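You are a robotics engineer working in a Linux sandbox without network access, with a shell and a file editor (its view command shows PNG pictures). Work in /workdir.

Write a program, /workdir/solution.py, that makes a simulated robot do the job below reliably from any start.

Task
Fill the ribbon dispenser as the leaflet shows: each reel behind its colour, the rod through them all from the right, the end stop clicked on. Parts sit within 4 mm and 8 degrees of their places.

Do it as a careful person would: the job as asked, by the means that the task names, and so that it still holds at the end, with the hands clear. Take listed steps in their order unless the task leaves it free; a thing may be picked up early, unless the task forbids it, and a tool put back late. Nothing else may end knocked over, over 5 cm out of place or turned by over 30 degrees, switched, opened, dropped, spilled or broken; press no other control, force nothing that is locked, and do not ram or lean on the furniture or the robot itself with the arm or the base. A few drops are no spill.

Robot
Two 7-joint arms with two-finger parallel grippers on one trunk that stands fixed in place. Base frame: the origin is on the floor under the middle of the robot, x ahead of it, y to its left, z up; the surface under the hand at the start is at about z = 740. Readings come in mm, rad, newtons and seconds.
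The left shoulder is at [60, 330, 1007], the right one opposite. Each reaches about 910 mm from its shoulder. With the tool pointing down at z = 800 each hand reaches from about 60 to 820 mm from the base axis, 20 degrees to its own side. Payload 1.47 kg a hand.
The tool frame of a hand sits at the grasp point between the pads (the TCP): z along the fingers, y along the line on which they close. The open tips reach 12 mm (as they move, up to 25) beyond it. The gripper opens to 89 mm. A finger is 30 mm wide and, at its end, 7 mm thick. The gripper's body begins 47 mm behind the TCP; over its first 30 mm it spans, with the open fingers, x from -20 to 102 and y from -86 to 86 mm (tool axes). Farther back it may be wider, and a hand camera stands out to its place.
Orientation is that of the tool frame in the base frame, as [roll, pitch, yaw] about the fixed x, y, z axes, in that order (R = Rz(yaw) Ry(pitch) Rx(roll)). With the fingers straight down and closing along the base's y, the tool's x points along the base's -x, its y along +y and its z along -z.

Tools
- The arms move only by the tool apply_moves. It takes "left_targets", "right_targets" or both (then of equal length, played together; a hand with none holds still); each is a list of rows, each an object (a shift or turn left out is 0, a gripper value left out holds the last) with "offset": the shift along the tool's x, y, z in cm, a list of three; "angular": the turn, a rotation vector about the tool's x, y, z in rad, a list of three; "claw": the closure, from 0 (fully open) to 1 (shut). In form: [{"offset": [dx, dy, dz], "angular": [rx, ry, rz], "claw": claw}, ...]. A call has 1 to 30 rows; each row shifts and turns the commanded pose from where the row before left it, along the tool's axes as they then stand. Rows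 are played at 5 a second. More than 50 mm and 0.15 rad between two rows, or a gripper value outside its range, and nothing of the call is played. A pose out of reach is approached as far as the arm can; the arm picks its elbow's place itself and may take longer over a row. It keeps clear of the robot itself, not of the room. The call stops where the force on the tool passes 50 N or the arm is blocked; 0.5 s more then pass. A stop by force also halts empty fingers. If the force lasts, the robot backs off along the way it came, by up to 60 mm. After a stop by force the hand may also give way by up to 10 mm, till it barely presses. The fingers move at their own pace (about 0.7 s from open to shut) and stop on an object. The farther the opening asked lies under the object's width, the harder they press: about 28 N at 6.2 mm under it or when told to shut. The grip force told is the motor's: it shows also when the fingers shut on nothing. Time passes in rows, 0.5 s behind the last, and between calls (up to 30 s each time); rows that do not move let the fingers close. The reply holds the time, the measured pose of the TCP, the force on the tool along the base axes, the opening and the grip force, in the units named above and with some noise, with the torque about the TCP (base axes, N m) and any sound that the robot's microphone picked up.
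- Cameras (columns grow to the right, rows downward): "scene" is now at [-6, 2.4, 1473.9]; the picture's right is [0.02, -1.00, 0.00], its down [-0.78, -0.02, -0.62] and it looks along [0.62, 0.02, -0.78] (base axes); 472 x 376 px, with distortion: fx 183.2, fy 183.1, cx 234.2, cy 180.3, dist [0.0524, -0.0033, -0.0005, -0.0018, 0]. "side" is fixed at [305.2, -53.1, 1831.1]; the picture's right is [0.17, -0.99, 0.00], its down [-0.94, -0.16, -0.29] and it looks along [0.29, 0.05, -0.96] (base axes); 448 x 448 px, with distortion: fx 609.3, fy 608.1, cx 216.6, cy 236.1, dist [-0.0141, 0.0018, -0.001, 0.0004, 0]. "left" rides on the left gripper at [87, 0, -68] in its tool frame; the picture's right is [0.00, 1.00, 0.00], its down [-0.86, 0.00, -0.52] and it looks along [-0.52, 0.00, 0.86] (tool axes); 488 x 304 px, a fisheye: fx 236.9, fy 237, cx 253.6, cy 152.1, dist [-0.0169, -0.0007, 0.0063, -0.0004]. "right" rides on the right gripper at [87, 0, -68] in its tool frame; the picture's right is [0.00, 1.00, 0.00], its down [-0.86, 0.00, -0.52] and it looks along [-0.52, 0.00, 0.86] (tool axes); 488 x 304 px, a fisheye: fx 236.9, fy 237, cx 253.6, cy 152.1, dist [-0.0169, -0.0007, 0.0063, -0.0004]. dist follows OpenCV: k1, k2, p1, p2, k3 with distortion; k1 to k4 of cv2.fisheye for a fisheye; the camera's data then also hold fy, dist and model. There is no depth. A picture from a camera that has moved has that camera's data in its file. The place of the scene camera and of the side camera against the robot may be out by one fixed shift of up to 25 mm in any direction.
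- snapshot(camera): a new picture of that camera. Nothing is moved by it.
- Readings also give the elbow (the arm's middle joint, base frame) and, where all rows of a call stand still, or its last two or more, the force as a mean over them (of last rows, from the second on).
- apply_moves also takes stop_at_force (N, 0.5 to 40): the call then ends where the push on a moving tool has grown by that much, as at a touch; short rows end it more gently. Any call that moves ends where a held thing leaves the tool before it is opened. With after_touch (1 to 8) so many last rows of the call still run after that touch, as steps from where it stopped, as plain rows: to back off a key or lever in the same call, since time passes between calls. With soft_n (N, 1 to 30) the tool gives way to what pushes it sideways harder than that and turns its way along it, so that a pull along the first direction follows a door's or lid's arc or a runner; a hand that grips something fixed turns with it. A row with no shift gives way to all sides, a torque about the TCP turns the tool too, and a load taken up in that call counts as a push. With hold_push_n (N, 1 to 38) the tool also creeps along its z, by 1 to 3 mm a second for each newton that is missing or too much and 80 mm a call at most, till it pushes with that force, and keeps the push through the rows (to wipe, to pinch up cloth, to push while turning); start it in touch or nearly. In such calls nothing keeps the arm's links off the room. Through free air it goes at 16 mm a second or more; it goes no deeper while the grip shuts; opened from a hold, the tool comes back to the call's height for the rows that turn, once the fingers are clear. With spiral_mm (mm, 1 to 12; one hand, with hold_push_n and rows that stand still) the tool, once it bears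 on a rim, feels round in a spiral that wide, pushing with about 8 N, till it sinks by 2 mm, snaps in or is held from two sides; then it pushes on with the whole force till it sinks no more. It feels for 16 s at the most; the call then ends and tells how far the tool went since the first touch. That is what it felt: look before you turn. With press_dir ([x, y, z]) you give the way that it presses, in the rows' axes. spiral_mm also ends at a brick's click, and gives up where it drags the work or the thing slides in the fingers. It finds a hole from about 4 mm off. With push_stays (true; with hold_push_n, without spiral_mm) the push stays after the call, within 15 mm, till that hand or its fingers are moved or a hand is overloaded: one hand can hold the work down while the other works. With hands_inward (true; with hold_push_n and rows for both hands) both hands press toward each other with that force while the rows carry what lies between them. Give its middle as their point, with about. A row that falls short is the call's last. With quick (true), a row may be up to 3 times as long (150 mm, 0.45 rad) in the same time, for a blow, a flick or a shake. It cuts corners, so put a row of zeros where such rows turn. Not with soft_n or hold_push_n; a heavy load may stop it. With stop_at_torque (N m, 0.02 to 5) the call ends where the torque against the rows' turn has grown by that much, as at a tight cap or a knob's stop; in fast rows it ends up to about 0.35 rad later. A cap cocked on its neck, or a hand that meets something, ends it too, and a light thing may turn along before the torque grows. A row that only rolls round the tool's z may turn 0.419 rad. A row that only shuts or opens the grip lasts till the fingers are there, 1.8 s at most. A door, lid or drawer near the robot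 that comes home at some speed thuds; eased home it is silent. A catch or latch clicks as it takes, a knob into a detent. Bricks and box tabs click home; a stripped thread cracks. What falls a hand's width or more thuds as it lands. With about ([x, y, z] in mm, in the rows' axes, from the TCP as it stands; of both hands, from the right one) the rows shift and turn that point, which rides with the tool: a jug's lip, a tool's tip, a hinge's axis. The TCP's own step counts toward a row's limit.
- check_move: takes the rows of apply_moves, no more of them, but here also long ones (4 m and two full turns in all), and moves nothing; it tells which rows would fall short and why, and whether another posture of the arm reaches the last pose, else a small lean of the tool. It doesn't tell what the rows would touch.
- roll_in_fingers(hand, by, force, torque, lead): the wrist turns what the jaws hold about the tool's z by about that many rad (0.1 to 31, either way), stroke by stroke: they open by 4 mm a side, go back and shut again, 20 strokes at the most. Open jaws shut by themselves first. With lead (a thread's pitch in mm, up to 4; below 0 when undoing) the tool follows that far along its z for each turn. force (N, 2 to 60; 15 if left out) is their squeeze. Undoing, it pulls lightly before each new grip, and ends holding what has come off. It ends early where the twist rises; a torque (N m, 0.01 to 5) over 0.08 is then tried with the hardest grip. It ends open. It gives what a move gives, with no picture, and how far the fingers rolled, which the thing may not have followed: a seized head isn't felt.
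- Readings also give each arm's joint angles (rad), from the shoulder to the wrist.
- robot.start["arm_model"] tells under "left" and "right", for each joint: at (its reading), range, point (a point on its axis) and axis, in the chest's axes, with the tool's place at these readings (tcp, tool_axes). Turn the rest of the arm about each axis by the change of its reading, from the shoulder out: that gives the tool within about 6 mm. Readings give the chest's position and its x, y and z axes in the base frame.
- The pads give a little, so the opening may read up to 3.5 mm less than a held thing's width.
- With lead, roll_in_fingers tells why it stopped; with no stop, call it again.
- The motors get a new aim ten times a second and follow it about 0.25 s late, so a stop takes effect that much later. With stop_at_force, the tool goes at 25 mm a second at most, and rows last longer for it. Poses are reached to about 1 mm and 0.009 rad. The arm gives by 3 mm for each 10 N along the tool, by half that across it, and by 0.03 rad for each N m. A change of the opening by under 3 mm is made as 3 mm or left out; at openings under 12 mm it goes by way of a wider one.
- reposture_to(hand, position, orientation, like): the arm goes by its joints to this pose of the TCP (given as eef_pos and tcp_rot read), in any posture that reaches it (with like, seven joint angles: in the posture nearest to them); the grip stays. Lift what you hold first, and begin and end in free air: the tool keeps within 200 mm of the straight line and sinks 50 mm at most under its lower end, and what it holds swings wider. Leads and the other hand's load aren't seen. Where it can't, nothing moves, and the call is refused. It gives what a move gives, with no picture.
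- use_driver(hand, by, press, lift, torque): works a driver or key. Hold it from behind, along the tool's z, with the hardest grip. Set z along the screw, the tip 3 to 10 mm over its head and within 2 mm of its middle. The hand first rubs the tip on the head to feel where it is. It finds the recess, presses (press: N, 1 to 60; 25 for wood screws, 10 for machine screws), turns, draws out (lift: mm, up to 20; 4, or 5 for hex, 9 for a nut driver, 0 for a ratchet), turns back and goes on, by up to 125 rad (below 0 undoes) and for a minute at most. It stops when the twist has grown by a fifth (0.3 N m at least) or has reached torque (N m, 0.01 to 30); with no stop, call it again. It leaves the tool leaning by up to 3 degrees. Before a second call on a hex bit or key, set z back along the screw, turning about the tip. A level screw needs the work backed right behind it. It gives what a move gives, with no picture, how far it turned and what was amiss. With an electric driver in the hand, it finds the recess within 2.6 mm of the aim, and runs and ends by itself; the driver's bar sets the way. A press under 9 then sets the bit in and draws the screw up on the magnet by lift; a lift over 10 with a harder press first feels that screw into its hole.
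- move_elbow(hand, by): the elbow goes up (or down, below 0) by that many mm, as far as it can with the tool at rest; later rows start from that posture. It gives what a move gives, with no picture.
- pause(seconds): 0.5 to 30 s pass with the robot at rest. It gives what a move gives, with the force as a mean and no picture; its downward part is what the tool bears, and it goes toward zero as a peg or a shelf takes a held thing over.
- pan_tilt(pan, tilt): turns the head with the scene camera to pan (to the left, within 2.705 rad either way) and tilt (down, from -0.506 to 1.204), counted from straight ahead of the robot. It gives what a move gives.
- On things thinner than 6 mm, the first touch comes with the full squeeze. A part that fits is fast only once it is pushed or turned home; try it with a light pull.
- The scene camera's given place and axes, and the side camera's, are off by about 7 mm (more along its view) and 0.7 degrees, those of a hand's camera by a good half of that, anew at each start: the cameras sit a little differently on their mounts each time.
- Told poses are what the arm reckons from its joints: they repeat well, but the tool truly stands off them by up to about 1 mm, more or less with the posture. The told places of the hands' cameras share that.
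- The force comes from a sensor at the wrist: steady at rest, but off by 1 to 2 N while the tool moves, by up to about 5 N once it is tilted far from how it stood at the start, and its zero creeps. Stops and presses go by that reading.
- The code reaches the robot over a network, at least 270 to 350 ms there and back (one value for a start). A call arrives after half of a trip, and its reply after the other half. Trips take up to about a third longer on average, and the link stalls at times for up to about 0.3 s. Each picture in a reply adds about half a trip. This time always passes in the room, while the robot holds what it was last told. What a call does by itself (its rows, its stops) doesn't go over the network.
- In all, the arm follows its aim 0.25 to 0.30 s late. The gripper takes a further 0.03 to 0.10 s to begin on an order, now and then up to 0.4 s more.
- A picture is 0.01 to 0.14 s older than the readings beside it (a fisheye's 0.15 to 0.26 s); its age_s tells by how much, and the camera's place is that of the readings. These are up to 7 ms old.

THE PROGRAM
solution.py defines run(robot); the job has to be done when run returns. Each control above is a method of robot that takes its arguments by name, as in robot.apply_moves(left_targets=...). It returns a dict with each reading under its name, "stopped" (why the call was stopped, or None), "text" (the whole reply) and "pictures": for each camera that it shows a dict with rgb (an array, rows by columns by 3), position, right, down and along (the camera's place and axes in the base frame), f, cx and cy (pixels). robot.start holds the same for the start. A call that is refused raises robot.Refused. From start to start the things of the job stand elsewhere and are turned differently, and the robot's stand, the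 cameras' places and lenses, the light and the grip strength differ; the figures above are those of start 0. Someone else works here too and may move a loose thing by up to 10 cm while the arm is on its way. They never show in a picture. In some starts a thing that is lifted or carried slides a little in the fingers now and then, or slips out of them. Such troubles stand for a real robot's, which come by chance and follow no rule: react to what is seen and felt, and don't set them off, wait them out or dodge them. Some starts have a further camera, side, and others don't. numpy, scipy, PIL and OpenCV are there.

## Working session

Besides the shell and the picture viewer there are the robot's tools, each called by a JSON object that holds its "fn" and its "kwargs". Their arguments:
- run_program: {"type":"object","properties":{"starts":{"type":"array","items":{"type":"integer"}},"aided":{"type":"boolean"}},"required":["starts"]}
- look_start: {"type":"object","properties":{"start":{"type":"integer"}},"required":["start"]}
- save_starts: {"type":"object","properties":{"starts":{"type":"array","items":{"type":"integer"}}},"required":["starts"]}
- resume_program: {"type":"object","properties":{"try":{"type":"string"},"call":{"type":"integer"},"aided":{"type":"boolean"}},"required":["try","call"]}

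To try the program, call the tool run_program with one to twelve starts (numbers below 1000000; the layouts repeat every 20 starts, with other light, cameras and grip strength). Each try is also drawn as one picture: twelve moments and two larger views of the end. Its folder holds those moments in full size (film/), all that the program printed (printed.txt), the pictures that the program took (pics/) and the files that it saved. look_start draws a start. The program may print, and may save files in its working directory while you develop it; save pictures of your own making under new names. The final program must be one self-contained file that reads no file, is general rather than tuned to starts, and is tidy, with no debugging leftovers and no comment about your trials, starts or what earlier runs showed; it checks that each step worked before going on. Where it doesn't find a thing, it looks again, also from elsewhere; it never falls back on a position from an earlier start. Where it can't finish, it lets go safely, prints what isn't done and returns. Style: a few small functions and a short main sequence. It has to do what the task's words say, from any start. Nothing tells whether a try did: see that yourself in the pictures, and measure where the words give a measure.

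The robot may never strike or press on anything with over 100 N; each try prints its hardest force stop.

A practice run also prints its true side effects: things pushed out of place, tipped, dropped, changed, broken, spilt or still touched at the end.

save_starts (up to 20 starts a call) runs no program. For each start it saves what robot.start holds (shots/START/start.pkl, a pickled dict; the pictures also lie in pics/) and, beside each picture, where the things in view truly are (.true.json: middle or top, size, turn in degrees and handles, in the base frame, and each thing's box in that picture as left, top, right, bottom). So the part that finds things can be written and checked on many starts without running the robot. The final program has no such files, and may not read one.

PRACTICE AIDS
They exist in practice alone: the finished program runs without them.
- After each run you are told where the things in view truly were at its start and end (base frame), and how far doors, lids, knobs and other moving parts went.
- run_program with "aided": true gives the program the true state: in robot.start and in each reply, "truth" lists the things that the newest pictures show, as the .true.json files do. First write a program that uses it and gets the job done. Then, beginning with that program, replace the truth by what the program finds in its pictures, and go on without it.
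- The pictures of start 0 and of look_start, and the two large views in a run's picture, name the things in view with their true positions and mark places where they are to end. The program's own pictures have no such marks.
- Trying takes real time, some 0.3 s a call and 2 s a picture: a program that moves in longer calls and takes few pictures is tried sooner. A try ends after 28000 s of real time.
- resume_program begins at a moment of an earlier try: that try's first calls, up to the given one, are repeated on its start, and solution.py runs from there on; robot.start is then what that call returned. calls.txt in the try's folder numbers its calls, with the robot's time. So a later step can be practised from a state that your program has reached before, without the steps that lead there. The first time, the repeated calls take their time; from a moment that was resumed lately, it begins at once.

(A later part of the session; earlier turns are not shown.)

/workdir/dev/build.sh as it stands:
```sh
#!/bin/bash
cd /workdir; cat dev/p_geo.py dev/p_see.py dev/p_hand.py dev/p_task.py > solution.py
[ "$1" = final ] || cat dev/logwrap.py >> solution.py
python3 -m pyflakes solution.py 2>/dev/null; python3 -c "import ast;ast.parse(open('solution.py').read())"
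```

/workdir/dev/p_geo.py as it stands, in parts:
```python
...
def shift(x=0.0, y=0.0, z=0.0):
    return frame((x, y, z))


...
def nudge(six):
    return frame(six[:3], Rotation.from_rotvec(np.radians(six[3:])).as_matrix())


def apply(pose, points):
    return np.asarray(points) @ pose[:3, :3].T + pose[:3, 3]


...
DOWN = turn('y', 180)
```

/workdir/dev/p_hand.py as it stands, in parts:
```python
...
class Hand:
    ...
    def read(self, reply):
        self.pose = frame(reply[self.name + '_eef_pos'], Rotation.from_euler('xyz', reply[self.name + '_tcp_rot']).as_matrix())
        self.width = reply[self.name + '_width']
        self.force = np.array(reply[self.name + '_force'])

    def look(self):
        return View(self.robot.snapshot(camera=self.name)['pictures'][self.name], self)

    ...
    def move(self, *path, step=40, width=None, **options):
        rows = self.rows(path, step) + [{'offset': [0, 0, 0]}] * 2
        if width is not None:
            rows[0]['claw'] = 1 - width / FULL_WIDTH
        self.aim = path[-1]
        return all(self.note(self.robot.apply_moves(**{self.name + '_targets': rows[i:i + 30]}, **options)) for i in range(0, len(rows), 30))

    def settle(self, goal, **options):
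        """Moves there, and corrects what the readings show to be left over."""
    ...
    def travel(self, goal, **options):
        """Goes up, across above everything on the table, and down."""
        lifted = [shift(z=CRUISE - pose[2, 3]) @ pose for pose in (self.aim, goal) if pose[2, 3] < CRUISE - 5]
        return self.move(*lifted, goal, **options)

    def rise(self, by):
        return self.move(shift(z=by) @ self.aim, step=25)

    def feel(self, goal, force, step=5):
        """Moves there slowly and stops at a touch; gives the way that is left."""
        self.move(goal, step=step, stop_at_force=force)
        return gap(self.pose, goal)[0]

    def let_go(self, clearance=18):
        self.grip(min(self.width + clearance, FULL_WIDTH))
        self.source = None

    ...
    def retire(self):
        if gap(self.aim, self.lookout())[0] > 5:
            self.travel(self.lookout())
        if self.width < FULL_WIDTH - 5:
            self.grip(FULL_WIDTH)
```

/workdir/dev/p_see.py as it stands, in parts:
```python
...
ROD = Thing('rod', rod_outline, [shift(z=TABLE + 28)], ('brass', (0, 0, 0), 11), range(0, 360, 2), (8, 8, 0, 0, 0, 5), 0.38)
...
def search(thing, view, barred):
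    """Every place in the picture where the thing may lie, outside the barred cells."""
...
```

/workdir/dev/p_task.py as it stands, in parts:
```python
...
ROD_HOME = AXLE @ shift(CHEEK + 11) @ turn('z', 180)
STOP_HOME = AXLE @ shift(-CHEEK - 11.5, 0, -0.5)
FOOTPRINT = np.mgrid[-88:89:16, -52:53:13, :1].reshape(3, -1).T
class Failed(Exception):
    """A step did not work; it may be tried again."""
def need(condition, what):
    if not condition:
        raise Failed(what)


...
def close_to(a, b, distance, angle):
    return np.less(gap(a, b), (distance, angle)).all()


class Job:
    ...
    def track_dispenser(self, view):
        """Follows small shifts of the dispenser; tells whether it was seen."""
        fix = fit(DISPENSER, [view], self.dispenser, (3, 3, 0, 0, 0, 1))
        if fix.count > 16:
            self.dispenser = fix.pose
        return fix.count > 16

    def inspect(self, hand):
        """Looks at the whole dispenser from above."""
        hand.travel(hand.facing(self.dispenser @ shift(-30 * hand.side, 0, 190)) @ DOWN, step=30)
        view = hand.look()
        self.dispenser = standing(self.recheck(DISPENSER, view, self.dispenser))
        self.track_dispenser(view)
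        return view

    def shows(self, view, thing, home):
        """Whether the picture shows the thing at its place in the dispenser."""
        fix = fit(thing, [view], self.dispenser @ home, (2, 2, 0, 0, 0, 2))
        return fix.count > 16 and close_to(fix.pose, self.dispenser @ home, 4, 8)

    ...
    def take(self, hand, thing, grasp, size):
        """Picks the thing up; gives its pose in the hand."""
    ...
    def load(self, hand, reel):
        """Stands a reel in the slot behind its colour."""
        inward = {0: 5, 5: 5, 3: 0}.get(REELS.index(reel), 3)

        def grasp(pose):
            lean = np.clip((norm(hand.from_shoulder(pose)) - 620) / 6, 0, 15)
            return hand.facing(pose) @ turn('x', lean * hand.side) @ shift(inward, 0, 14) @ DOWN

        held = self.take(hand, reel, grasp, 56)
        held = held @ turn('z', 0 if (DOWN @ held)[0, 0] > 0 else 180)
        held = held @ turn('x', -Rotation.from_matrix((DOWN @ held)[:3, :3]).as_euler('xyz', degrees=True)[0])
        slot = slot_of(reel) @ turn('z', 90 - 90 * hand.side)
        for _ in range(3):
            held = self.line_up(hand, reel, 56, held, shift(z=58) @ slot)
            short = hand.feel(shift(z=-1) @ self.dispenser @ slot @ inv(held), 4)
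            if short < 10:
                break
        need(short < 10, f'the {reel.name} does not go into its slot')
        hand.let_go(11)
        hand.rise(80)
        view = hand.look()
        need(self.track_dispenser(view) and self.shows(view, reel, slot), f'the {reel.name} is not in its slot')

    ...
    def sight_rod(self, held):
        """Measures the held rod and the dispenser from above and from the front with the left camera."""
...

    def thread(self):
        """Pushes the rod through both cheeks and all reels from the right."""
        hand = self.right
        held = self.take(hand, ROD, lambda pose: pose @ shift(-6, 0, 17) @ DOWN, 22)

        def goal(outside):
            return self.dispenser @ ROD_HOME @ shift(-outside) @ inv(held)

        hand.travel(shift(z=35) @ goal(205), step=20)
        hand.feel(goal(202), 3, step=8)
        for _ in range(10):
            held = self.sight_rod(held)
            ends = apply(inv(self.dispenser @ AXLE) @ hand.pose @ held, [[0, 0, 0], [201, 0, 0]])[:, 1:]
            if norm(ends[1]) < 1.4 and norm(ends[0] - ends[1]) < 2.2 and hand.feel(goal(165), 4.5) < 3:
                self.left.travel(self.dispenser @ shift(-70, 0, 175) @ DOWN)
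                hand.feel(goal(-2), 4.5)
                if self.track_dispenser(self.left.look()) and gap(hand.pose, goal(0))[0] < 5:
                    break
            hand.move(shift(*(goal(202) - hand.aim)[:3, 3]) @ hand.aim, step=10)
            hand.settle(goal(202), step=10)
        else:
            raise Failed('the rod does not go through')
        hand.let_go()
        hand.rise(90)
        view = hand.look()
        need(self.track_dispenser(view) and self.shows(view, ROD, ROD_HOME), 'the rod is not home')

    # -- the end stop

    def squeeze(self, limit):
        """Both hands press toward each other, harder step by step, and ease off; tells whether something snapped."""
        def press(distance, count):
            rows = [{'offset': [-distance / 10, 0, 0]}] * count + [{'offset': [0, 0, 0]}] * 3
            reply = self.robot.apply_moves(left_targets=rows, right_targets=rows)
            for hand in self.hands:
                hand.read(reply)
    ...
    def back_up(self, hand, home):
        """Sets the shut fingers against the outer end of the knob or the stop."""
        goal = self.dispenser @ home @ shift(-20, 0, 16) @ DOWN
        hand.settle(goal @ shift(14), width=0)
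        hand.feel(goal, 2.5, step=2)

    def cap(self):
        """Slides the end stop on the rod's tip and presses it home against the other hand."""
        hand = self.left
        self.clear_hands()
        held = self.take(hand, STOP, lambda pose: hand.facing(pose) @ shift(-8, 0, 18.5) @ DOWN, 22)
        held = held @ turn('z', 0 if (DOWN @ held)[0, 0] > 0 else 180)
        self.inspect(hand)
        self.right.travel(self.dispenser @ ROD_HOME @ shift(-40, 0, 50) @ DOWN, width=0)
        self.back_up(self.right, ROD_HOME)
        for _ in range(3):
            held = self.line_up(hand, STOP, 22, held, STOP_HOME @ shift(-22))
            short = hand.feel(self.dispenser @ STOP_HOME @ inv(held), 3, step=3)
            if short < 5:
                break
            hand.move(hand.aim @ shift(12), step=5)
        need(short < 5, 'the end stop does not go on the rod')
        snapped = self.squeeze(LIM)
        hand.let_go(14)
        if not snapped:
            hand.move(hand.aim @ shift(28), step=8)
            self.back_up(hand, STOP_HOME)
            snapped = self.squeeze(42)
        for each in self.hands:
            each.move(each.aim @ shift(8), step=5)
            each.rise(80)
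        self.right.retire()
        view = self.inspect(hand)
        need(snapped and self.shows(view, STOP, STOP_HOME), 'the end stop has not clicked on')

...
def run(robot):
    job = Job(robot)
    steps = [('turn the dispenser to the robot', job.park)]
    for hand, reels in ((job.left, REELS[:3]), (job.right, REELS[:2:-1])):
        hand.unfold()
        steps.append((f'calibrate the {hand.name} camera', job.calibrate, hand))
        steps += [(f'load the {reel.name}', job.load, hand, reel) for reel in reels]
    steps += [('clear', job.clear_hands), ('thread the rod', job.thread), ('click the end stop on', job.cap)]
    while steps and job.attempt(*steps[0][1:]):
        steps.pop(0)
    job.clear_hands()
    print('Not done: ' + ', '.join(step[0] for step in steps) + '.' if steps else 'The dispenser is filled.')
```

```bash
cd /workdir/dev
python3 - <<'E'
s=open('p_task.py').read()
a=s.index("    def thread(self):"); b=s.index("    # -- the end stop")
s=s[:a]+'''    def steer_rod(self, held, outside, aside=0.0, up=0.4):
        """Holds the rod on its line, this far from home, and trims where its tip points."""
        hand = self.right
        rod = self.dispenser @ ROD_HOME @ shift(-outside) @ nudge(np.degrees([0, 0, 0, 0, -up, aside]) / ROD_TIP[0])
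        hand.settle(rod @ inv(held), step=10)
        for _ in range(3):
            miss = (apply(inv(rod) @ hand.pose @ held, ROD_TIP) - ROD_TIP) * [0, 1, 1]
            if norm(miss) > 0.8:
                hand.move(shift(*rod[:3, :3] @ -miss) @ hand.aim)

    def push_rod(self, held, outside, force, step):
        """Slides the rod along the dispenser till it is this far from home; tells whether it got there."""
        way = apply(inv(self.dispenser @ ROD_HOME) @ self.right.pose, held[:3, 3])[0] + outside
        return self.right.feel(shift(*self.dispenser[:3, 0] * way) @ self.right.aim, force, step) < 4

    def pass_reels(self, held):
        """Takes the rod on from the first cheek through the reels and the second cheek."""
        self.left.travel(self.dispenser @ shift(-70, 0, 175) @ DOWN)
        if self.push_rod(held, 30, 4, 5):
            for aside, up in ((0, 0.6), (0, 3), (2.5, 1), (-2.5, 1), (0, -2)):
                self.steer_rod(held, 30, aside, up)
                if self.push_rod(held, 12, 3.5, 2):
                    self.push_rod(held, -2, 3.5, 2)
                    return True
        return False

    def thread(self):
        """Pushes the rod through both cheeks and all reels from the right."""
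        hand = self.right
        self.left.retire()
        held = self.take(hand, ROD, lambda pose: pose @ shift(-6, 0, 17) @ DOWN, 22)
        ready = self.dispenser @ ROD_HOME @ shift(-204) @ inv(held)
        hand.travel(shift(z=35) @ ready, step=20)
        hand.feel(ready, 3, step=8)
        for _ in range(8):
            before, held = held, self.sight_rod(held)
            self.steer_rod(held, 198)
            if close_to(before, held, 5, 2):
                if self.push_rod(held, 176, 2.5, 2) and self.pass_reels(held):
                    break
                self.push_rod(held, 202, 10, 5)
        else:
            raise Failed('the rod does not go through')
        hand.let_go()
        hand.rise(90)
        view = hand.look()
        need(self.track_dispenser(view) and self.shows(view, ROD, ROD_HOME), 'the rod is not home')

'''+s[b:]
s=s.replace("STOP_HOME =","ROD_TIP = np.array([201, 0, 0])\nSTOP_HOME =",1)
s=s.replace('''        if fix.count > 16:
            self.dispenser = fix.pose
        return fix.count > 16
''','''        if fix.count > 26:
            self.dispenser = fix.pose
        return fix.count > 8
''')
s=s.replace('''            if short < 10:
                break
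''','''            if short < 10:
                break
            self.inspect(hand)
''')
s=s.replace('''            hand.move(hand.aim @ shift(12), step=5)
''','''            hand.move(hand.aim @ shift(12), step=5)
            self.inspect(hand)
''')
s=s.replace("shift(-20, 0, 16) @ DOWN\n        hand.settle(goal @ shift(14), width=0)","shift(-20, 0, 16) @ DOWN\n        hand.settle(goal @ shift(14), width=0)")
s=s.replace("('clear', job.clear_hands), ","")
open('p_task.py','w').write(s)
E
./build.sh
cat > st.py <<'E'
import sys,glob,re
for d in sorted(glob.glob(f'/workdir/runs/{sys.argv[1]}_*'),key=lambda d:int(d.split('start')[1])):
    try: t=open(d+'/trace.txt').read()
    except: continue
    L=t.split('\n'); out=[]
    for i,l in enumerate(L):
        if l.startswith('!!') or 'Traceback' in l: out.append(f'   L{i} '+l[:110])
        m=re.search(r'heard: .*|(stopped|ended).*',l)
        if m and not ('changed by as much' in l and 'other arm' not in l) and 'snap' not in l: out.append(f'   L{i} '+l.split(' p=')[0]+' '+m.group(0)[:150])
        if 'out of reach' in l: out.append(f'   L{i} '+l.split(' p=')[0]+' out of reach')
    sn=[re.search(r'F=(\[.*?\])',l).group(1) for l in L if 'heard: snap' in l]
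    print(d.split('/')[-1],'sights',t.count('>> sight_rod'),'steers',t.count('>> steer_rod'),'lineups',t.count('>> line_up'),'squeezes',t.count('>> squeeze'),'snap',sn)
    for o in out: print(o)
E
```

```text
(no output)
```

{"fn": "run_program", "kwargs": {"starts": [4,5,6,7,8,9,10,11], "aided": true}}

```text
start 4: the program ran to its end; ended at 582 s after 315 calls; force stops 0; side effects: none; picture: runs/012_start4/film.png
truly, at the start (base frame, mm): ribbon dispenser middle [579.0, 29.0, 780.0], turned 92.0 degrees; pink satin reel middle [719.0, 332.0, 775.0], turned 93.0 degrees; yellow satin reel middle [723.0, 277.0, 775.0], turned 93.0 degrees; red satin reel middle [726.0, 222.0, 775.0], turned 93.0 degrees; purple satin reel middle [661.0, -261.0, 775.0], turned 69.0 degrees; green satin reel middle [641.0, -312.0, 775.0], turned 69.0 degrees; blue satin reel middle [622.0, -363.0, 775.0], turned 69.0 degrees; dispenser rod middle [449.0, -142.0, 768.0], turned -18.0 degrees; end stop middle [518.0, 218.0, 759.0], turned -179.0 degrees; notions box middle [380.0, 672.0, 800.0], turned 0.0 degrees; rod rest middle [450.0, -137.0, 755.0], turned -108.0 degrees; paper bag pack middle [645.0, 610.0, 755.0], turned -88.0 degrees; reel holder middle [641.0, -312.0, 746.0], turned -111.0 degrees; leaflet middle [840.0, -80.0, 873.0], turned -90.0 degrees
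truly, at the end (base frame, mm): ribbon dispenser middle [580.0, 19.0, 780.0], turned -80.0 degrees; pink satin reel middle [580.0, 59.0, 798.0], turned -170.0 degrees; yellow satin reel middle [653.0, -292.0, 775.0], turned 159.0 degrees; red satin reel middle [576.0, 84.0, 798.0], turned -170.0 degrees; purple satin reel middle [598.0, -43.0, 798.0], turned -17.0 degrees; green satin reel middle [644.0, -315.0, 775.0], turned -22.0 degrees; blue satin reel middle [634.0, -338.0, 775.0], turned 159.0 degrees; dispenser rod middle [449.0, -142.0, 768.0], turned -18.0 degrees; end stop middle [518.0, 218.0, 759.0], turned -179.0 degrees; cap rest middle [519.0, 218.0, 746.0], turned -89.0 degrees; reel holder middle [644.0, -313.0, 746.0], turned -111.0 degrees; rod rest middle [450.0, -137.0, 755.0], turned -108.0 degrees; reel holder middle [721.0, 277.0, 746.0], turned -87.0 degrees; paper bag pack middle [645.0, 610.0, 755.0], turned -88.0 degrees; tissue paper pack middle [645.0, -610.0, 752.0], turned -93.0 degrees; notions box middle [380.0, 672.0, 800.0], turned 0.0 degrees
Trouble: the dispenser has been moved.
Trouble: the green reel does not go into its slot.
Trouble: the dispenser is no longer where it was.
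Trouble: the green reel is no longer where it was.
Trouble: the green reel is no longer where it was.
Trouble: the green reel is no longer where it was.
Not done: load the green reel, thread the rod, click the end stop on.

start 5: the program ran to its end; ended at 679 s after 345 calls; force stops 0; side effects: none; picture: runs/012_start5/film.png
truly, at the start (base frame, mm): ribbon dispenser middle [605.0, 75.0, 780.0], turned -38.0 degrees; pink satin reel middle [641.0, 348.0, 775.0], turned 82.0 degrees; yellow satin reel middle [633.0, 294.0, 775.0], turned 82.0 degrees; red satin reel middle [626.0, 240.0, 775.0], turned 82.0 degrees; purple satin reel middle [607.0, -80.0, 775.0], turned 82.0 degrees; green satin reel middle [600.0, -135.0, 775.0], turned 82.0 degrees; blue satin reel middle [593.0, -189.0, 775.0], turned 83.0 degrees; dispenser rod middle [392.0, -156.0, 768.0], turned 26.0 degrees; end stop middle [427.0, 265.0, 759.0], turned 149.0 degrees; rod rest middle [389.0, -151.0, 755.0], turned -64.0 degrees; cap rest middle [427.0, 264.0, 746.0], turned -120.0 degrees; reel holder middle [600.0, -135.0, 746.0], turned -98.0 degrees; reel holder middle [633.0, 294.0, 746.0], turned -98.0 degrees
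truly, at the end (base frame, mm): ribbon dispenser middle [497.0, 23.0, 780.0], turned -90.0 degrees; pink satin reel middle [504.0, 62.0, 798.0], turned 0.0 degrees; yellow satin reel middle [504.0, 35.0, 798.0], turned 0.0 degrees; red satin reel middle [504.0, 90.0, 798.0], turned 0.0 degrees; purple satin reel middle [504.0, -43.0, 798.0], turned 0.0 degrees; green satin reel middle [504.0, 12.0, 798.0], turned 0.0 degrees; blue satin reel middle [504.0, -17.0, 798.0], turned -180.0 degrees; dispenser rod middle [505.0, 18.0, 799.0], turned 0.0 degrees; end stop middle [504.0, 124.0, 799.0], turned -180.0 degrees; cap rest middle [427.0, 264.0, 746.0], turned -120.0 degrees; reel holder middle [636.0, 294.0, 746.0], turned -98.0 degrees; reel holder middle [585.0, -158.0, 746.0], turned -83.0 degrees; rod rest middle [390.0, -151.0, 755.0], turned -65.0 degrees; tissue paper pack middle [595.0, -560.0, 752.0], turned -93.0 degrees; notions box middle [330.0, -622.0, 800.0], turned 180.0 degrees; paper bag pack middle [595.0, 660.0, 755.0], turned -88.0 degrees
Trouble: the dispenser did not arrive.
The dispenser is filled.

start 6: the program ran to its end; ended at 453 s after 255 calls; force stops 0; side effects: none; picture: runs/012_start6/film.png
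truly, at the start (base frame, mm): ribbon dispenser middle [484.0, -43.0, 780.0], turned 66.0 degrees; pink satin reel middle [566.0, 235.0, 775.0], turned 87.0 degrees; yellow satin reel middle [563.0, 181.0, 775.0], turned 87.0 degrees; red satin reel middle [561.0, 126.0, 775.0], turned 87.0 degrees; purple satin reel middle [531.0, -316.0, 775.0], turned 90.0 degrees; green satin reel middle [531.0, -371.0, 775.0], turned 90.0 degrees; blue satin reel middle [530.0, -426.0, 775.0], turned 90.0 degrees; dispenser rod middle [425.0, -339.0, 768.0], turned 6.0 degrees; end stop middle [461.0, 156.0, 759.0], turned -146.0 degrees; cap rest middle [462.0, 156.0, 746.0], turned -55.0 degrees; reel holder middle [563.0, 181.0, 746.0], turned -93.0 degrees; rod rest middle [423.0, -333.0, 755.0], turned -84.0 degrees; reel holder middle [531.0, -371.0, 746.0], turned -90.0 degrees
truly, at the end (base frame, mm): ribbon dispenser middle [484.0, -33.0, 780.0], turned -90.0 degrees; pink satin reel middle [491.0, 8.0, 798.0], turned 0.0 degrees; yellow satin reel middle [491.0, -18.0, 798.0], turned 0.0 degrees; red satin reel middle [491.0, 34.0, 798.0], turned 0.0 degrees; purple satin reel middle [491.0, -96.0, 798.0], turned 180.0 degrees; green satin reel middle [491.0, -44.0, 798.0], turned 0.0 degrees; blue satin reel middle [491.0, -71.0, 798.0], turned 0.0 degrees; dispenser rod middle [491.0, -37.0, 799.0], turned 0.0 degrees; end stop middle [491.0, 68.0, 799.0], turned -180.0 degrees; reel holder middle [532.0, -371.0, 746.0], turned -90.0 degrees; rod rest middle [424.0, -333.0, 755.0], turned -84.0 degrees; reel holder middle [566.0, 180.0, 746.0], turned -92.0 degrees; cap rest middle [461.0, 156.0, 746.0], turned -55.0 degrees; paper bag pack middle [595.0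, 560.0, 755.0], turned -88.0 degrees; notions box middle [330.0, 622.0, 800.0], turned 0.0 degrees; tissue paper pack middle [595.0, -660.0, 752.0], turned -93.0 degrees
The dispenser is filled.

start 7: the program ran to its end; ended at 724 s after 408 calls; force stops 0; side effects: none; picture: runs/012_start7/film.png
truly, at the start (base frame, mm): ribbon dispenser middle [633.0, -4.0, 780.0], turned -103.0 degrees; pink satin reel middle [696.0, 341.0, 775.0], turned 108.0 degrees; yellow satin reel middle [713.0, 289.0, 775.0], turned 109.0 degrees; red satin reel middle [731.0, 237.0, 775.0], turned 109.0 degrees; purple satin reel middle [708.0, -182.0, 775.0], turned 102.0 degrees; green satin reel middle [719.0, -236.0, 775.0], turned 102.0 degrees; blue satin reel middle [731.0, -290.0, 775.0], turned 102.0 degrees; dispenser rod middle [589.0, -310.0, 768.0], turned 7.0 degrees; end stop middle [513.0, 138.0, 759.0], turned 161.0 degrees; notions box middle [430.0, 672.0, 800.0], turned 0.0 degrees; rod rest middle [587.0, -304.0, 755.0], turned -83.0 degrees; reel holder middle [719.0, -236.0, 746.0], turned -78.0 degrees; paper bag pack middle [695.0, 610.0, 755.0], turned -88.0 degrees
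truly, at the end (base frame, mm): ribbon dispenser middle [522.0, -25.0, 780.0], turned -90.0 degrees; pink satin reel middle [529.0, 14.0, 798.0], turned 0.0 degrees; yellow satin reel middle [529.0, -11.0, 798.0], turned -180.0 degrees; red satin reel middle [529.0, 40.0, 798.0], turned -180.0 degrees; purple satin reel middle [530.0, -89.0, 798.0], turned 0.0 degrees; green satin reel middle [530.0, -37.0, 798.0], turned 0.0 degrees; blue satin reel middle [530.0, -63.0, 798.0], turned 0.0 degrees; dispenser rod middle [529.0, -29.0, 799.0], turned -180.0 degrees; end stop middle [520.0, 136.0, 759.0], turned 163.0 degrees; rod rest middle [588.0, -304.0, 755.0], turned -83.0 degrees; cap rest middle [520.0, 137.0, 746.0], turned -109.0 degrees; reel holder middle [716.0, 290.0, 746.0], turned -71.0 degrees; reel holder middle [720.0, -236.0, 746.0], turned -77.0 degrees; notions box middle [430.0, -672.0, 800.0], turned 180.0 degrees; notions box middle [430.0, 672.0, 800.0], turned 0.0 degrees; paper bag pack middle [695.0, 610.0, 755.0], turned -88.0 degrees
Trouble: the end stop sits askew in the fingers.
Trouble: the end stop sits askew in the fingers.
Trouble: the end stop sits askew in the fingers.
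Trouble: the end stop sits askew in the fingers.
Trouble: the end stop sits askew in the fingers.
Not done: click the end stop on.

start 8: the program ran to its end; ended at 845 s after 467 calls; force stops 1, the hardest at 50 N; side effects: none; picture: runs/012_start8/film.png
truly, at the start (base frame, mm): ribbon dispenser middle [522.0, 72.0, 780.0], turned -112.0 degrees; pink satin reel middle [549.0, 335.0, 775.0], turned 102.0 degrees; yellow satin reel middle [561.0, 281.0, 775.0], turned 102.0 degrees; red satin reel middle [572.0, 228.0, 775.0], turned 102.0 degrees; purple satin reel middle [674.0, -203.0, 775.0], turned 54.0 degrees; green satin reel middle [642.0, -247.0, 775.0], turned 54.0 degrees; blue satin reel middle [610.0, -292.0, 775.0], turned 54.0 degrees; dispenser rod middle [473.0, -162.0, 768.0], turned 20.0 degrees; end stop middle [357.0, 133.0, 759.0], turned -178.0 degrees; notions box middle [330.0, -622.0, 800.0], turned 180.0 degrees; tissue paper pack middle [595.0, -560.0, 752.0], turned -93.0 degrees; cap rest middle [357.0, 133.0, 746.0], turned -87.0 degrees; reel holder middle [561.0, 281.0, 746.0], turned -78.0 degrees; leaflet middle [738.0, 185.0, 873.0], turned -88.0 degrees
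truly, at the end (base frame, mm): ribbon dispenser middle [518.0, 76.0, 780.0], turned -115.0 degrees; pink satin reel middle [541.0, 110.0, 798.0], turned 155.0 degrees; yellow satin reel middle [530.0, 86.0, 798.0], turned 155.0 degrees; red satin reel middle [552.0, 132.0, 798.0], turned 155.0 degrees; purple satin reel middle [497.0, 15.0, 798.0], turned 155.0 degrees; green satin reel middle [519.0, 62.0, 798.0], turned 155.0 degrees; blue satin reel middle [508.0, 38.0, 798.0], turned 155.0 degrees; dispenser rod middle [522.0, 69.0, 799.0], turned -25.0 degrees; end stop middle [566.0, 165.0, 799.0], turned -25.0 degrees; reel holder middle [560.0, 281.0, 746.0], turned -77.0 degrees; reel holder middle [642.0, -248.0, 746.0], turned -126.0 degrees; rod rest middle [470.0, -157.0, 755.0], turned -69.0 degrees; leaflet middle [738.0, 185.0, 873.0], turned -88.0 degrees; tissue paper pack middle [595.0, -560.0, 752.0], turned -93.0 degrees; cap rest middle [357.0, 133.0, 746.0], turned -87.0 degrees; notions box middle [330.0, -622.0, 800.0], turned 180.0 degrees
Trouble: the end stop sits askew in the fingers.
Trouble: the end stop sits askew in the fingers.
Trouble: the end stop sits askew in the fingers.
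Trouble: the end stop sits askew in the fingers.
The dispenser is filled.

start 9: the program ran to its end; ended at 629 s after 351 calls; force stops 0; side effects: none; picture: runs/012_start9/film.png
truly, at the start (base frame, mm): ribbon dispenser middle [525.0, 52.0, 780.0], turned -179.0 degrees; pink satin reel middle [607.0, 302.0, 775.0], turned 116.0 degrees; yellow satin reel middle [631.0, 253.0, 775.0], turned 116.0 degrees; red satin reel middle [655.0, 203.0, 775.0], turned 116.0 degrees; purple satin reel middle [698.0, -235.0, 775.0], turned 123.0 degrees; green satin reel middle [728.0, -282.0, 775.0], turned 123.0 degrees; blue satin reel middle [758.0, -328.0, 775.0], turned 123.0 degrees; dispenser rod middle [522.0, -224.0, 768.0], turned 27.0 degrees; end stop middle [407.0, 183.0, 759.0], turned 161.0 degrees; notions box middle [380.0, -672.0, 800.0], turned -180.0 degrees; cap rest middle [407.0, 183.0, 746.0], turned -108.0 degrees; reel holder middle [631.0, 253.0, 746.0], turned -64.0 degrees
truly, at the end (base frame, mm): ribbon dispenser middle [507.0, 31.0, 780.0], turned -91.0 degrees; pink satin reel middle [515.0, 70.0, 798.0], turned 179.0 degrees; yellow satin reel middle [515.0, 43.0, 798.0], turned 179.0 degrees; red satin reel middle [515.0, 97.0, 798.0], turned 179.0 degrees; purple satin reel middle [514.0, -34.0, 798.0], turned 179.0 degrees; green satin reel middle [514.0, 17.0, 798.0], turned 179.0 degrees; blue satin reel middle [514.0, -8.0, 798.0], turned 179.0 degrees; dispenser rod middle [514.0, 26.0, 799.0], turned -1.0 degrees; end stop middle [515.0, 131.0, 799.0], turned 179.0 degrees; rod rest middle [519.0, -220.0, 755.0], turned -63.0 degrees; reel holder middle [630.0, 253.0, 746.0], turned -64.0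 degrees; cap rest middle [406.0, 183.0, 746.0], turned -108.0 degrees; reel holder middle [729.0, -281.0, 746.0], turned -57.0 degrees; paper bag pack middle [645.0, 610.0, 755.0], turned -88.0 degrees; tissue paper pack middle [645.0, -610.0, 752.0], turned -93.0 degrees; notions box middle [380.0, -672.0, 800.0], turned -180.0 degrees
Trouble: the end stop sits askew in the fingers.
Trouble: the end stop sits askew in the fingers.
The dispenser is filled.

start 10: the program ran to its end; ended at 545 s after 305 calls; force stops 0; side effects: none; picture: runs/012_start10/film.png
truly, at the start (base frame, mm): ribbon dispenser middle [660.0, -18.0, 780.0], turned -144.0 degrees; pink satin reel middle [689.0, 296.0, 775.0], turned 112.0 degrees; yellow satin reel middle [710.0, 245.0, 775.0], turned 112.0 degrees; red satin reel middle [731.0, 194.0, 775.0], turned 113.0 degrees; purple satin reel middle [581.0, -194.0, 775.0], turned 91.0 degrees; green satin reel middle [582.0, -249.0, 775.0], turned 91.0 degrees; blue satin reel middle [582.0, -304.0, 775.0], turned 91.0 degrees; dispenser rod middle [466.0, -264.0, 768.0], turned -11.0 degrees; end stop middle [465.0, 177.0, 759.0], turned -163.0 degrees; notions box middle [380.0, 672.0, 800.0], turned 0.0 degrees; reel holder middle [582.0, -249.0, 746.0], turned -89.0 degrees; rod rest middle [467.0, -258.0, 755.0], turned -101.0 degrees; paper bag pack middle [645.0, 610.0, 755.0], turned -88.0 degrees; tissue paper pack middle [645.0, -610.0, 752.0], turned -93.0 degrees
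truly, at the end (base frame, mm): ribbon dispenser middle [521.0, 17.0, 780.0], turned -90.0 degrees; pink satin reel middle [528.0, 58.0, 798.0], turned 0.0 degrees; yellow satin reel middle [528.0, 32.0, 798.0], turned 0.0 degrees; red satin reel middle [528.0, 84.0, 798.0], turned 180.0 degrees; purple satin reel middle [528.0, -46.0, 798.0], turned 180.0 degrees; green satin reel middle [528.0, 6.0, 798.0], turned 0.0 degrees; blue satin reel middle [528.0, -21.0, 798.0], turned 180.0 degrees; dispenser rod middle [528.0, 13.0, 799.0], turned 0.0 degrees; end stop middle [528.0, 118.0, 799.0], turned 180.0 degrees; rod rest middle [467.0, -259.0, 755.0], turned -101.0 degrees; reel holder middle [582.0, -249.0, 746.0], turned -90.0 degrees; cap rest middle [463.0, 177.0, 746.0], turned -72.0 degrees; reel holder middle [709.0, 244.0, 746.0], turned -67.0 degrees; paper bag pack middle [645.0, 610.0, 755.0], turned -88.0 degrees; tissue paper pack middle [645.0, -610.0, 752.0], turned -93.0 degrees; notions box middle [380.0, 672.0, 800.0], turned 0.0 degrees
Trouble: the green reel does not go into its slot.
The dispenser is filled.

start 11: the program ran to its end; ended at 945 s after 497 calls; force stops 0; side effects: none; picture: runs/012_start11/film.png
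truly, at the start (base frame, mm): ribbon dispenser middle [542.0, 79.0, 780.0], turned -1.0 degrees; pink satin reel middle [671.0, 363.0, 775.0], turned 61.0 degrees; yellow satin reel middle [645.0, 315.0, 775.0], turned 61.0 degrees; red satin reel middle [618.0, 267.0, 775.0], turned 61.0 degrees; purple satin reel middle [534.0, -30.0, 775.0], turned 75.0 degrees; green satin reel middle [520.0, -83.0, 775.0], turned 75.0 degrees; blue satin reel middle [506.0, -137.0, 775.0], turned 75.0 degrees; dispenser rod middle [389.0, -134.0, 768.0], turned -8.0 degrees; end stop middle [382.0, 229.0, 759.0], turned 160.0 degrees; reel holder middle [520.0, -83.0, 746.0], turned -105.0 degrees; rod rest middle [389.0, -128.0, 755.0], turned -98.0 degrees; cap rest middle [382.0, 229.0, 746.0], turned -109.0 degrees; reel holder middle [645.0, 315.0, 746.0], turned -119.0 degrees
truly, at the end (base frame, mm): ribbon dispenser middle [570.0, 112.0, 780.0], turned -99.0 degrees; pink satin reel middle [583.0, 149.0, 798.0], turned -9.0 degrees; yellow satin reel middle [523.0, -21.0, 762.0], turned -104.0 degrees; red satin reel middle [587.0, 174.0, 798.0], turned -9.0 degrees; purple satin reel middle [567.0, 48.0, 798.0], turned 171.0 degrees; green satin reel middle [575.0, 98.0, 798.0], turned -9.0 degrees; blue satin reel middle [571.0, 72.0, 798.0], turned -9.0 degrees; dispenser rod middle [577.0, 106.0, 799.0], turned -9.0 degrees; end stop middle [594.0, 210.0, 799.0], turned 170.0 degrees; reel holder middle [643.0, 315.0, 746.0], turned -119.0 degrees; cap rest middle [381.0, 230.0, 746.0], turned -109.0 degrees; tissue paper pack middle [595.0, -510.0, 752.0], turned -93.0 degrees; rod rest middle [389.0, -128.0, 755.0], turned -98.0 degrees; notions box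 middle [330.0, -572.0, 800.0], turned 180.0 degrees; reel holder middle [515.0, -81.0, 746.0], turned -103.0 degrees; leaflet middle [867.0, 171.0, 873.0], turned -100.0 degrees
Trouble: the dispenser is no longer where it was.
Trouble: the dispenser is no longer where it was.
Trouble: there is no room for the dispenser.
Trouble: there is no room for the dispenser.
Trouble: the green reel does not go into its slot.
The dispenser is filled.
```

```bash
cd /workdir; python3 dev/st.py 012
```

```text
012_start4 sights 0 steers 0 lineups 9 squeezes 0 snap []
   L57 !! FAILED in park the dispenser has been moved
   L419 !! FAILED in load the green reel does not go into its slot
   L489 !! FAILED in inspect the dispenser is no longer where it was
   L525 !! FAILED in reach_for the green reel is no longer where it was
   L553 !! FAILED in reach_for the green reel is no longer where it was
   L581 !! FAILED in reach_for the green reel is no longer where it was
012_start5 sights 4 steers 10 lineups 7 squeezes 2 snap ['[-3.6, 22.5, 5.3]']
   L61 !! FAILED in park the dispenser did not arrive
012_start6 sights 1 steers 2 lineups 7 squeezes 2 snap ['[-5.2, 27.3, 8.5]']
012_start7 sights 1 steers 3 lineups 11 squeezes 0 snap []
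   L442 !! FAILED in line_up the end stop sits askew in the fingers
   L508 !! FAILED in line_up the end stop sits askew in the fingers
   L577 !! FAILED in line_up the end stop sits askew in the fingers
   L646 !! FAILED in line_up the end stop sits askew in the fingers
   L711 !! FAILED in line_up the end stop sits askew in the fingers
012_start8 sights 3 steers 8 lineups 12 squeezes 1 snap ['[7.4, 10.9, -0.4]']
   L491 !! FAILED in line_up the end stop sits askew in the fingers
   L551 !! FAILED in line_up the end stop sits askew in the fingers
   L621 !! FAILED in line_up the end stop sits askew in the fingers
   L681 !! FAILED in line_up the end stop sits askew in the fingers
   L751 #412 t=754.4 apply l[4] stopped in row 2 (right hand): the force on the tool passed its limit at 50 N (the readings are from after the stop); the commanded pose is now the me
012_start9 sights 2 steers 3 lineups 9 squeezes 2 snap ['[-1.5, 23.1, 4.9]']
   L460 !! FAILED in line_up the end stop sits askew in the fingers
   L527 !! FAILED in line_up the end stop sits askew in the fingers
012_start10 sights 1 steers 2 lineups 10 squeezes 2 snap ['[-4.2, 22.7, 5.7]']
   L365 !! FAILED in load the green reel does not go into its slot
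012_start11 sights 6 steers 16 lineups 10 squeezes 2 snap ['[-0.8, 28.1, 5.0]']
   L49 !! FAILED in reach_for the dispenser is no longer where it was
   L89 !! FAILED in reach_for the dispenser is no longer where it was
   L113 !! FAILED in parking_places there is no room for the dispenser
   L136 !! FAILED in parking_places there is no room for the dispenser
   L330 #185 t=372.4 apply r[14] out of reach
   L497 !! FAILED in load the green reel does not go into its slot
```

```bash
cd /workdir
f(){ sed -n "$2p" runs/012_start$1/trace.txt | cut -c1-${3:-150} | grep -v "^>> "; }; echo == 4; f 4 366,400; echo == 10; f 10 325,345;  echo == 11; f 11 455,475
```

```text
== 4
    fit dispenser (579.5 18.7 740.0 | 0.00 0.00 -80.25) 0.66/63
   ~ green satin reel [589.0, 8.0, 809.0] 3.0
#198 t=377.5 apply r[14] p=[589.3, 8.2, 823.3] F=[2.5, 0.9, 1.0] w=55.9 g=27.9 {'stop_at_force': 4} stopped in row 12 (right hand): the force on the t
   ~ green satin reel [583.0, -11.0, 916.0] 19.0
#199 t=379.9 apply r[7] p=[583.0, -10.9, 929.7] F=[0.1, 0.7, -0.3] w=55.9 g=27.9  
#200 snap right -> pic 68 inspect right
    fit dispenser (579.8 19.0 740.4 | 0.00 0.00 -80.18) 0.83/80
    fit dispenser (579.7 19.1 740.0 | 0.00 0.00 -80.17) 0.83/80
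   ~ green satin reel [586.0, 9.0, 880.0] 0.0
#201 t=382.2 apply r[4] p=[586.7, 9.1, 893.9] F=[0.4, 0.6, -0.2] w=55.9 g=27.5  
#202 snap right -> pic 69 line_up right green reel
    fit green reel (588.2 8.3 881.1 | 0.21 0.05 100.01) 0.83/54
    fit dispenser (579.4 19.1 740.0 | 0.00 0.00 -80.16) 0.81/78
   ~ green satin reel [586.0, 8.0, 855.0] 1.0
#203 t=384.5 apply r[4] p=[586.1, 8.4, 868.4] F=[0.2, 0.7, -0.2] w=55.9 g=27.2  
#204 t=386.0 apply r[3] p=[588.2, 8.1, 869.2] F=[0.5, 0.9, -0.5] w=55.9 g=27.6  
#205 snap right -> pic 70 line_up right green reel
    fit green reel (589.9 7.2 856.2 | 0.21 0.03 100.01) 0.77/54
    fit dispenser (579.7 18.7 740.0 | 0.00 0.00 -80.26) 0.66/63
   ~ green satin reel [589.0, 8.0, 809.0] 0.0
#206 t=389.9 apply r[14] p=[589.5, 8.6, 822.8] F=[0.6, 0.6, -0.1] w=55.9 g=27.7 {'stop_at_force': 4} stopped in row 12 (right hand): the force on the 
   ~ yellow satin reel [579.0, 13.0, 906.0] -172.0
   ~ green satin reel [583.0, -11.0, 916.0] 13.0
#207 t=392.2 apply r[7] p=[583.4, -11.3, 930.4] F=[0.2, 0.6, -0.1] w=55.9 g=27.6  
#208 snap right -> pic 71 inspect right
    fit dispenser (579.7 18.6 740.5 | 0.00 0.00 -80.29) 0.81/78
    fit dispenser (579.6 18.8 740.0 | 0.00 0.00 -80.29) 0.81/78
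   ~ yellow satin reel [582.0, 32.0, 870.0] -172.0
   ~ green satin reel [586.0, 8.0, 880.0] 13.0
#209 t=394.4 apply r[4] p=[586.6, 7.8, 894.3] F=[0.0, 0.5, -0.6] w=55.9 g=28.0  
#210 snap right -> pic 72 line_up right green reel
== 10
#170 snap right -> pic 58 line_up right green reel
    fit green reel (527.3 3.9 880.9 | -0.09 -0.49 89.26) 0.75/57
    fit dispenser (519.7 18.2 740.0 | 0.00 0.00 -90.91) 0.80/77
   ~ green satin reel [526.0, 4.0, 856.0] 8.0
#171 t=303.6 apply r[4] p=[526.1, 5.3, 869.8] F=[0.0, 0.1, 0.2] w=56.0 g=28.1  
#172 t=305.0 apply r[3] p=[527.1, 6.7, 869.8] F=[0.0, -0.1, 0.3] w=56.0 g=27.7  
#173 snap right -> pic 59 line_up right green reel
    fit green reel (527.8 5.6 856.2 | -0.15 0.04 89.19) 0.71/55
    fit dispenser (519.8 18.3 740.0 | 0.00 0.00 -90.91) 0.68/65
   ~ green satin reel [528.0, 6.0, 808.0] -25.0
#174 t=308.7 apply r[14] p=[527.7, 6.8, 822.3] F=[0.1, 0.0, 0.5] w=56.0 g=27.8 {'stop_at_force': 4} stopped in row 12 (right hand): the force on the t
   ~ yellow satin reel [520.0, 11.0, 906.0] 122.0
   ~ green satin reel [519.0, -13.0, 916.0] 13.0
#175 t=311.0 apply r[7] p=[519.2, -11.7, 930.3] F=[-0.2, 0.1, -0.1] w=56.0 g=27.7  
#176 snap right -> pic 60 inspect right
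    fit dispenser (520.3 17.9 740.5 | 0.00 0.00 -91.06) 0.81/78
    fit dispenser (520.2 18.1 740.0 | 0.00 0.00 -91.06) 0.81/78
   ~ yellow satin reel [527.0, 29.0, 871.0] 139.0
   ~ green satin reel [527.0, 5.0, 881.0] -22.0
== 11
    fit dispenser (566.9 116.3 740.0 | 0.00 0.00 -99.91) 0.83/80
   ~ yellow satin reel [575.0, 128.0, 845.0] 171.0
   ~ green satin reel [571.0, 104.0, 855.0] -138.0
#244 t=469.3 apply r[4] p=[571.1, 103.5, 869.3] F=[0.0, -0.2, -0.7] w=56.0 g=27.5  
#245 t=470.9 apply r[3] p=[572.1, 102.4, 869.5] F=[0.0, -0.2, -0.9] w=56.0 g=27.9  
#246 snap right -> pic 89 line_up right green reel
    fit green reel (572.4 102.0 856.1 | 0.09 -0.20 80.35) 0.78/58
    fit dispenser (567.0 116.1 740.0 | 0.00 0.00 -99.94) 0.70/67
   ~ yellow satin reel [577.0, 127.0, 799.0] 168.0
   ~ green satin reel [573.0, 103.0, 808.0] 54.0
#247 t=474.8 apply r[14] p=[573.0, 102.7, 822.5] F=[0.5, -0.2, -0.3] w=56.0 g=27.7 {'stop_at_force': 4} stopped in row 12 (right hand): the force on t
   ~ yellow satin reel [565.0, 111.0, 906.0] 171.0
   ~ green satin reel [561.0, 86.0, 916.0] -43.0
#248 t=477.1 apply r[7] p=[560.7, 86.1, 929.7] F=[-0.2, -0.1, -0.8] w=56.0 g=27.8  
#249 snap right -> pic 90 inspect right
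    fit dispenser (566.6 115.5 741.5 | 0.00 0.00 -99.94) 0.84/81
    fit dispenser (566.6 116.2 740.0 | 0.00 0.00 -99.96) 0.88/84
   ~ yellow satin reel [575.0, 127.0, 870.0] 171.0
   ~ green satin reel [571.0, 103.0, 880.0] -39.0
```

```bash
cd /workdir; f(){ sed -n "$2p" runs/012_start$1/trace.txt | cut -c1-${3:-130} | grep -v "^>> "; }; echo == 11; f 11 28,49; echo == 5; f 5 44,61; echo == 4; f 4 36,57; echo == 8;  f 8 748,753 330
```

```text
== 11
#16 t=34.2 apply r[11] p=[500.0, -339.2, 990.6] F=[-0.2, 0.1, -0.1] w=89.0 g=0.1  
    best_fix dispenser (542.0 82.0 747.5 | 0.00 0.00 -0.84)
    best_fix dispenser (542.0 82.0 747.5 | 0.00 0.00 -0.84)
    best_fix end stop (377.4 227.6 759.0 | 0.00 0.00 69.23)
    best_fix dispenser (542.0 82.0 747.5 | 0.00 0.00 -0.84)
#17 t=45.9 apply l[17] p=[542.1, 89.6, 892.5] F=[0.0, 0.3, -0.1] w=89.0 g=0.1  
#18 snap left -> pic 6 find dispenser
    fit dispenser (547.5 78.9 746.2 | 0.00 0.00 -1.07) 0.95/91
#19 t=48.3 apply l[4] p=[547.8, 86.3, 818.3] F=[-0.3, -0.1, 0.2] w=89.0 g=0.0  
#20 snap left -> pic 7 find dispenser
    fit dispenser (546.9 78.5 747.1 | 0.00 0.00 -1.14) 0.84/81
#21 t=50.5 apply l[3] p=[547.8, 86.3, 818.6] F=[-0.3, -0.2, 0.3] w=89.0 g=0.1  
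#22 t=52.0 apply l[3] p=[546.6, 86.2, 818.6] F=[-0.2, 0.1, 0.4] w=89.0 g=0.1  
#23 t=54.8 apply l[7] p=[547.0, 85.7, 782.7] F=[-0.1, 0.5, -0.4] w=89.0 g=0.2 {'stop_at_force': 5} 
#24 snap left -> pic 8 find dispenser
    fit dispenser (545.7 77.5 746.3 | 0.00 0.00 -1.32) 0.50/48
    best_fix dispenser None
== 5
    fit dispenser (601.1 76.0 735.9 | 0.00 0.00 -37.57) 0.89/85
#22 t=52.0 apply l[3] p=[606.5, 82.3, 818.4] F=[-0.2, -0.4, -0.5] w=88.8 g=0.1  
#23 t=54.8 apply l[7] p=[605.9, 82.3, 782.6] F=[0.0, -0.3, -0.3] w=88.8 g=0.1 {'stop_at_force': 5} 
#24 snap left -> pic 8 find dispenser
    fit dispenser (601.0 75.9 735.8 | 0.00 0.00 -37.46) 0.66/63
#25 t=57.5 apply l[1] p=[607.2, 83.8, 782.8] F=[0.7, 2.6, 1.0] w=52.0 g=27.9  
   ~ ribbon dispenser [498.0, 23.0, 780.0] -70.0
   ~ purple satin reel [578.0, -102.0, 775.0] -173.0
   ~ green satin reel [584.0, -157.0, 775.0] 6.0
   ~ blue satin reel [591.0, -212.0, 775.0] 7.0
#26 t=64.1 apply l[26] p=[504.7, 25.9, 798.5] F=[-2.4, -0.4, 9.3] w=49.2 g=27.6  
#27 t=65.8 apply l[4] p=[504.9, 25.9, 798.4] F=[-8.9, 5.8, 25.1] w=49.2 g=27.8  
#28 t=68.6 apply l[1] p=[504.7, 26.0, 798.4] F=[0.5, 0.1, -0.3] w=88.8 g=0.0  
#29 t=70.9 apply l[7] p=[504.1, 27.9, 892.8] F=[0.1, -0.5, -0.3] w=88.8 g=0.0  
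#30 snap left -> pic 9 find dispenser
    fit dispenser (496.7 25.4 739.0 | 0.00 0.00 -71.18) 0.41/39
    best_fix dispenser (495.9 28.1 735.0 | 0.00 0.00 -70.69)
#31 t=78.4 apply l[29] p=[500.6, 340.3, 988.9] F=[0.2, 0.0, -0.3] w=88.8 g=0.0  
== 4
    best_fix dispenser (575.7 34.8 737.3 | 0.00 0.00 90.97)
#17 t=42.2 apply l[28] p=[567.6, 33.0, 891.7] F=[0.1, -0.4, 0.1] w=88.8 g=0.1  
#18 snap left -> pic 6 find dispenser
    fit dispenser (582.3 24.4 737.7 | 0.00 0.00 91.07) 0.94/90
   ~ ribbon dispenser [573.0, -67.0, 781.0] 92.0
#19 t=44.5 apply l[4] p=[574.4, 23.4, 817.7] F=[0.2, -0.2, -0.1] w=88.8 g=0.1  
#20 t=46.0 apply l[3] p=[574.2, 24.1, 818.8] F=[0.2, -0.6, 0.1] w=88.8 g=0.1  
#21 snap left -> pic 7 find dispenser
    fit dispenser (593.5 11.6 737.7 | 0.00 0.00 91.07) 0.00/0
    best_fix dispenser (575.0 -71.3 738.5 | 0.00 0.00 92.00)
#22 t=49.2 apply l[7] p=[566.7, -71.4, 892.4] F=[0.2, -0.5, 0.1] w=88.8 g=0.2  
#23 snap left -> pic 8 find dispenser
    fit dispenser (576.3 -71.6 738.0 | 0.00 0.00 91.87) 0.95/91
#24 t=51.7 apply l[4] p=[568.3, -72.1, 818.7] F=[-0.1, -0.3, -0.2] w=88.8 g=0.1  
#25 snap left -> pic 9 find dispenser
    fit dispenser (576.0 -71.0 738.3 | 0.00 0.00 91.96) 0.91/87
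#26 t=53.9 apply l[3] p=[567.2, -72.0, 819.1] F=[0.2, -0.5, 0.0] w=88.8 g=0.1  
#27 t=55.4 apply l[3] p=[568.5, -71.1, 818.0] F=[0.1, -0.6, 0.2] w=88.8 g=0.1  
#28 t=58.2 apply l[7] p=[568.0, -71.4, 781.8] F=[0.2, -0.2, 0.2] w=88.8 g=0.1 {'stop_at_force': 5} 
#29 snap left -> pic 10 find dispenser
    fit dispenser (576.1 -70.2 738.0 | 0.00 0.00 91.77) 0.70/67
== 8
   ~ purple satin reel [497.0, 15.0, 798.0] 155.0
   ~ green satin reel [519.0, 62.0, 798.0] 156.0
   ~ blue satin reel [508.0, 37.0, 798.0] 153.0
   ~ dispenser rod [522.0, 69.0, 799.0] -25.0
#412 t=754.4 apply l[4] p=[576.7, 190.9, 840.0] F=[-0.1, -1.1, -0.1] w=22.1 g=28.2  stops so far: 1, the hardest at 50 N stopped in row 2 (right hand): the force on the tool passed its limit at 50 N (the readings are from after the stop); the commanded pose is now the measured one
#413 snap left -> pic 116 line_up left end stop
```

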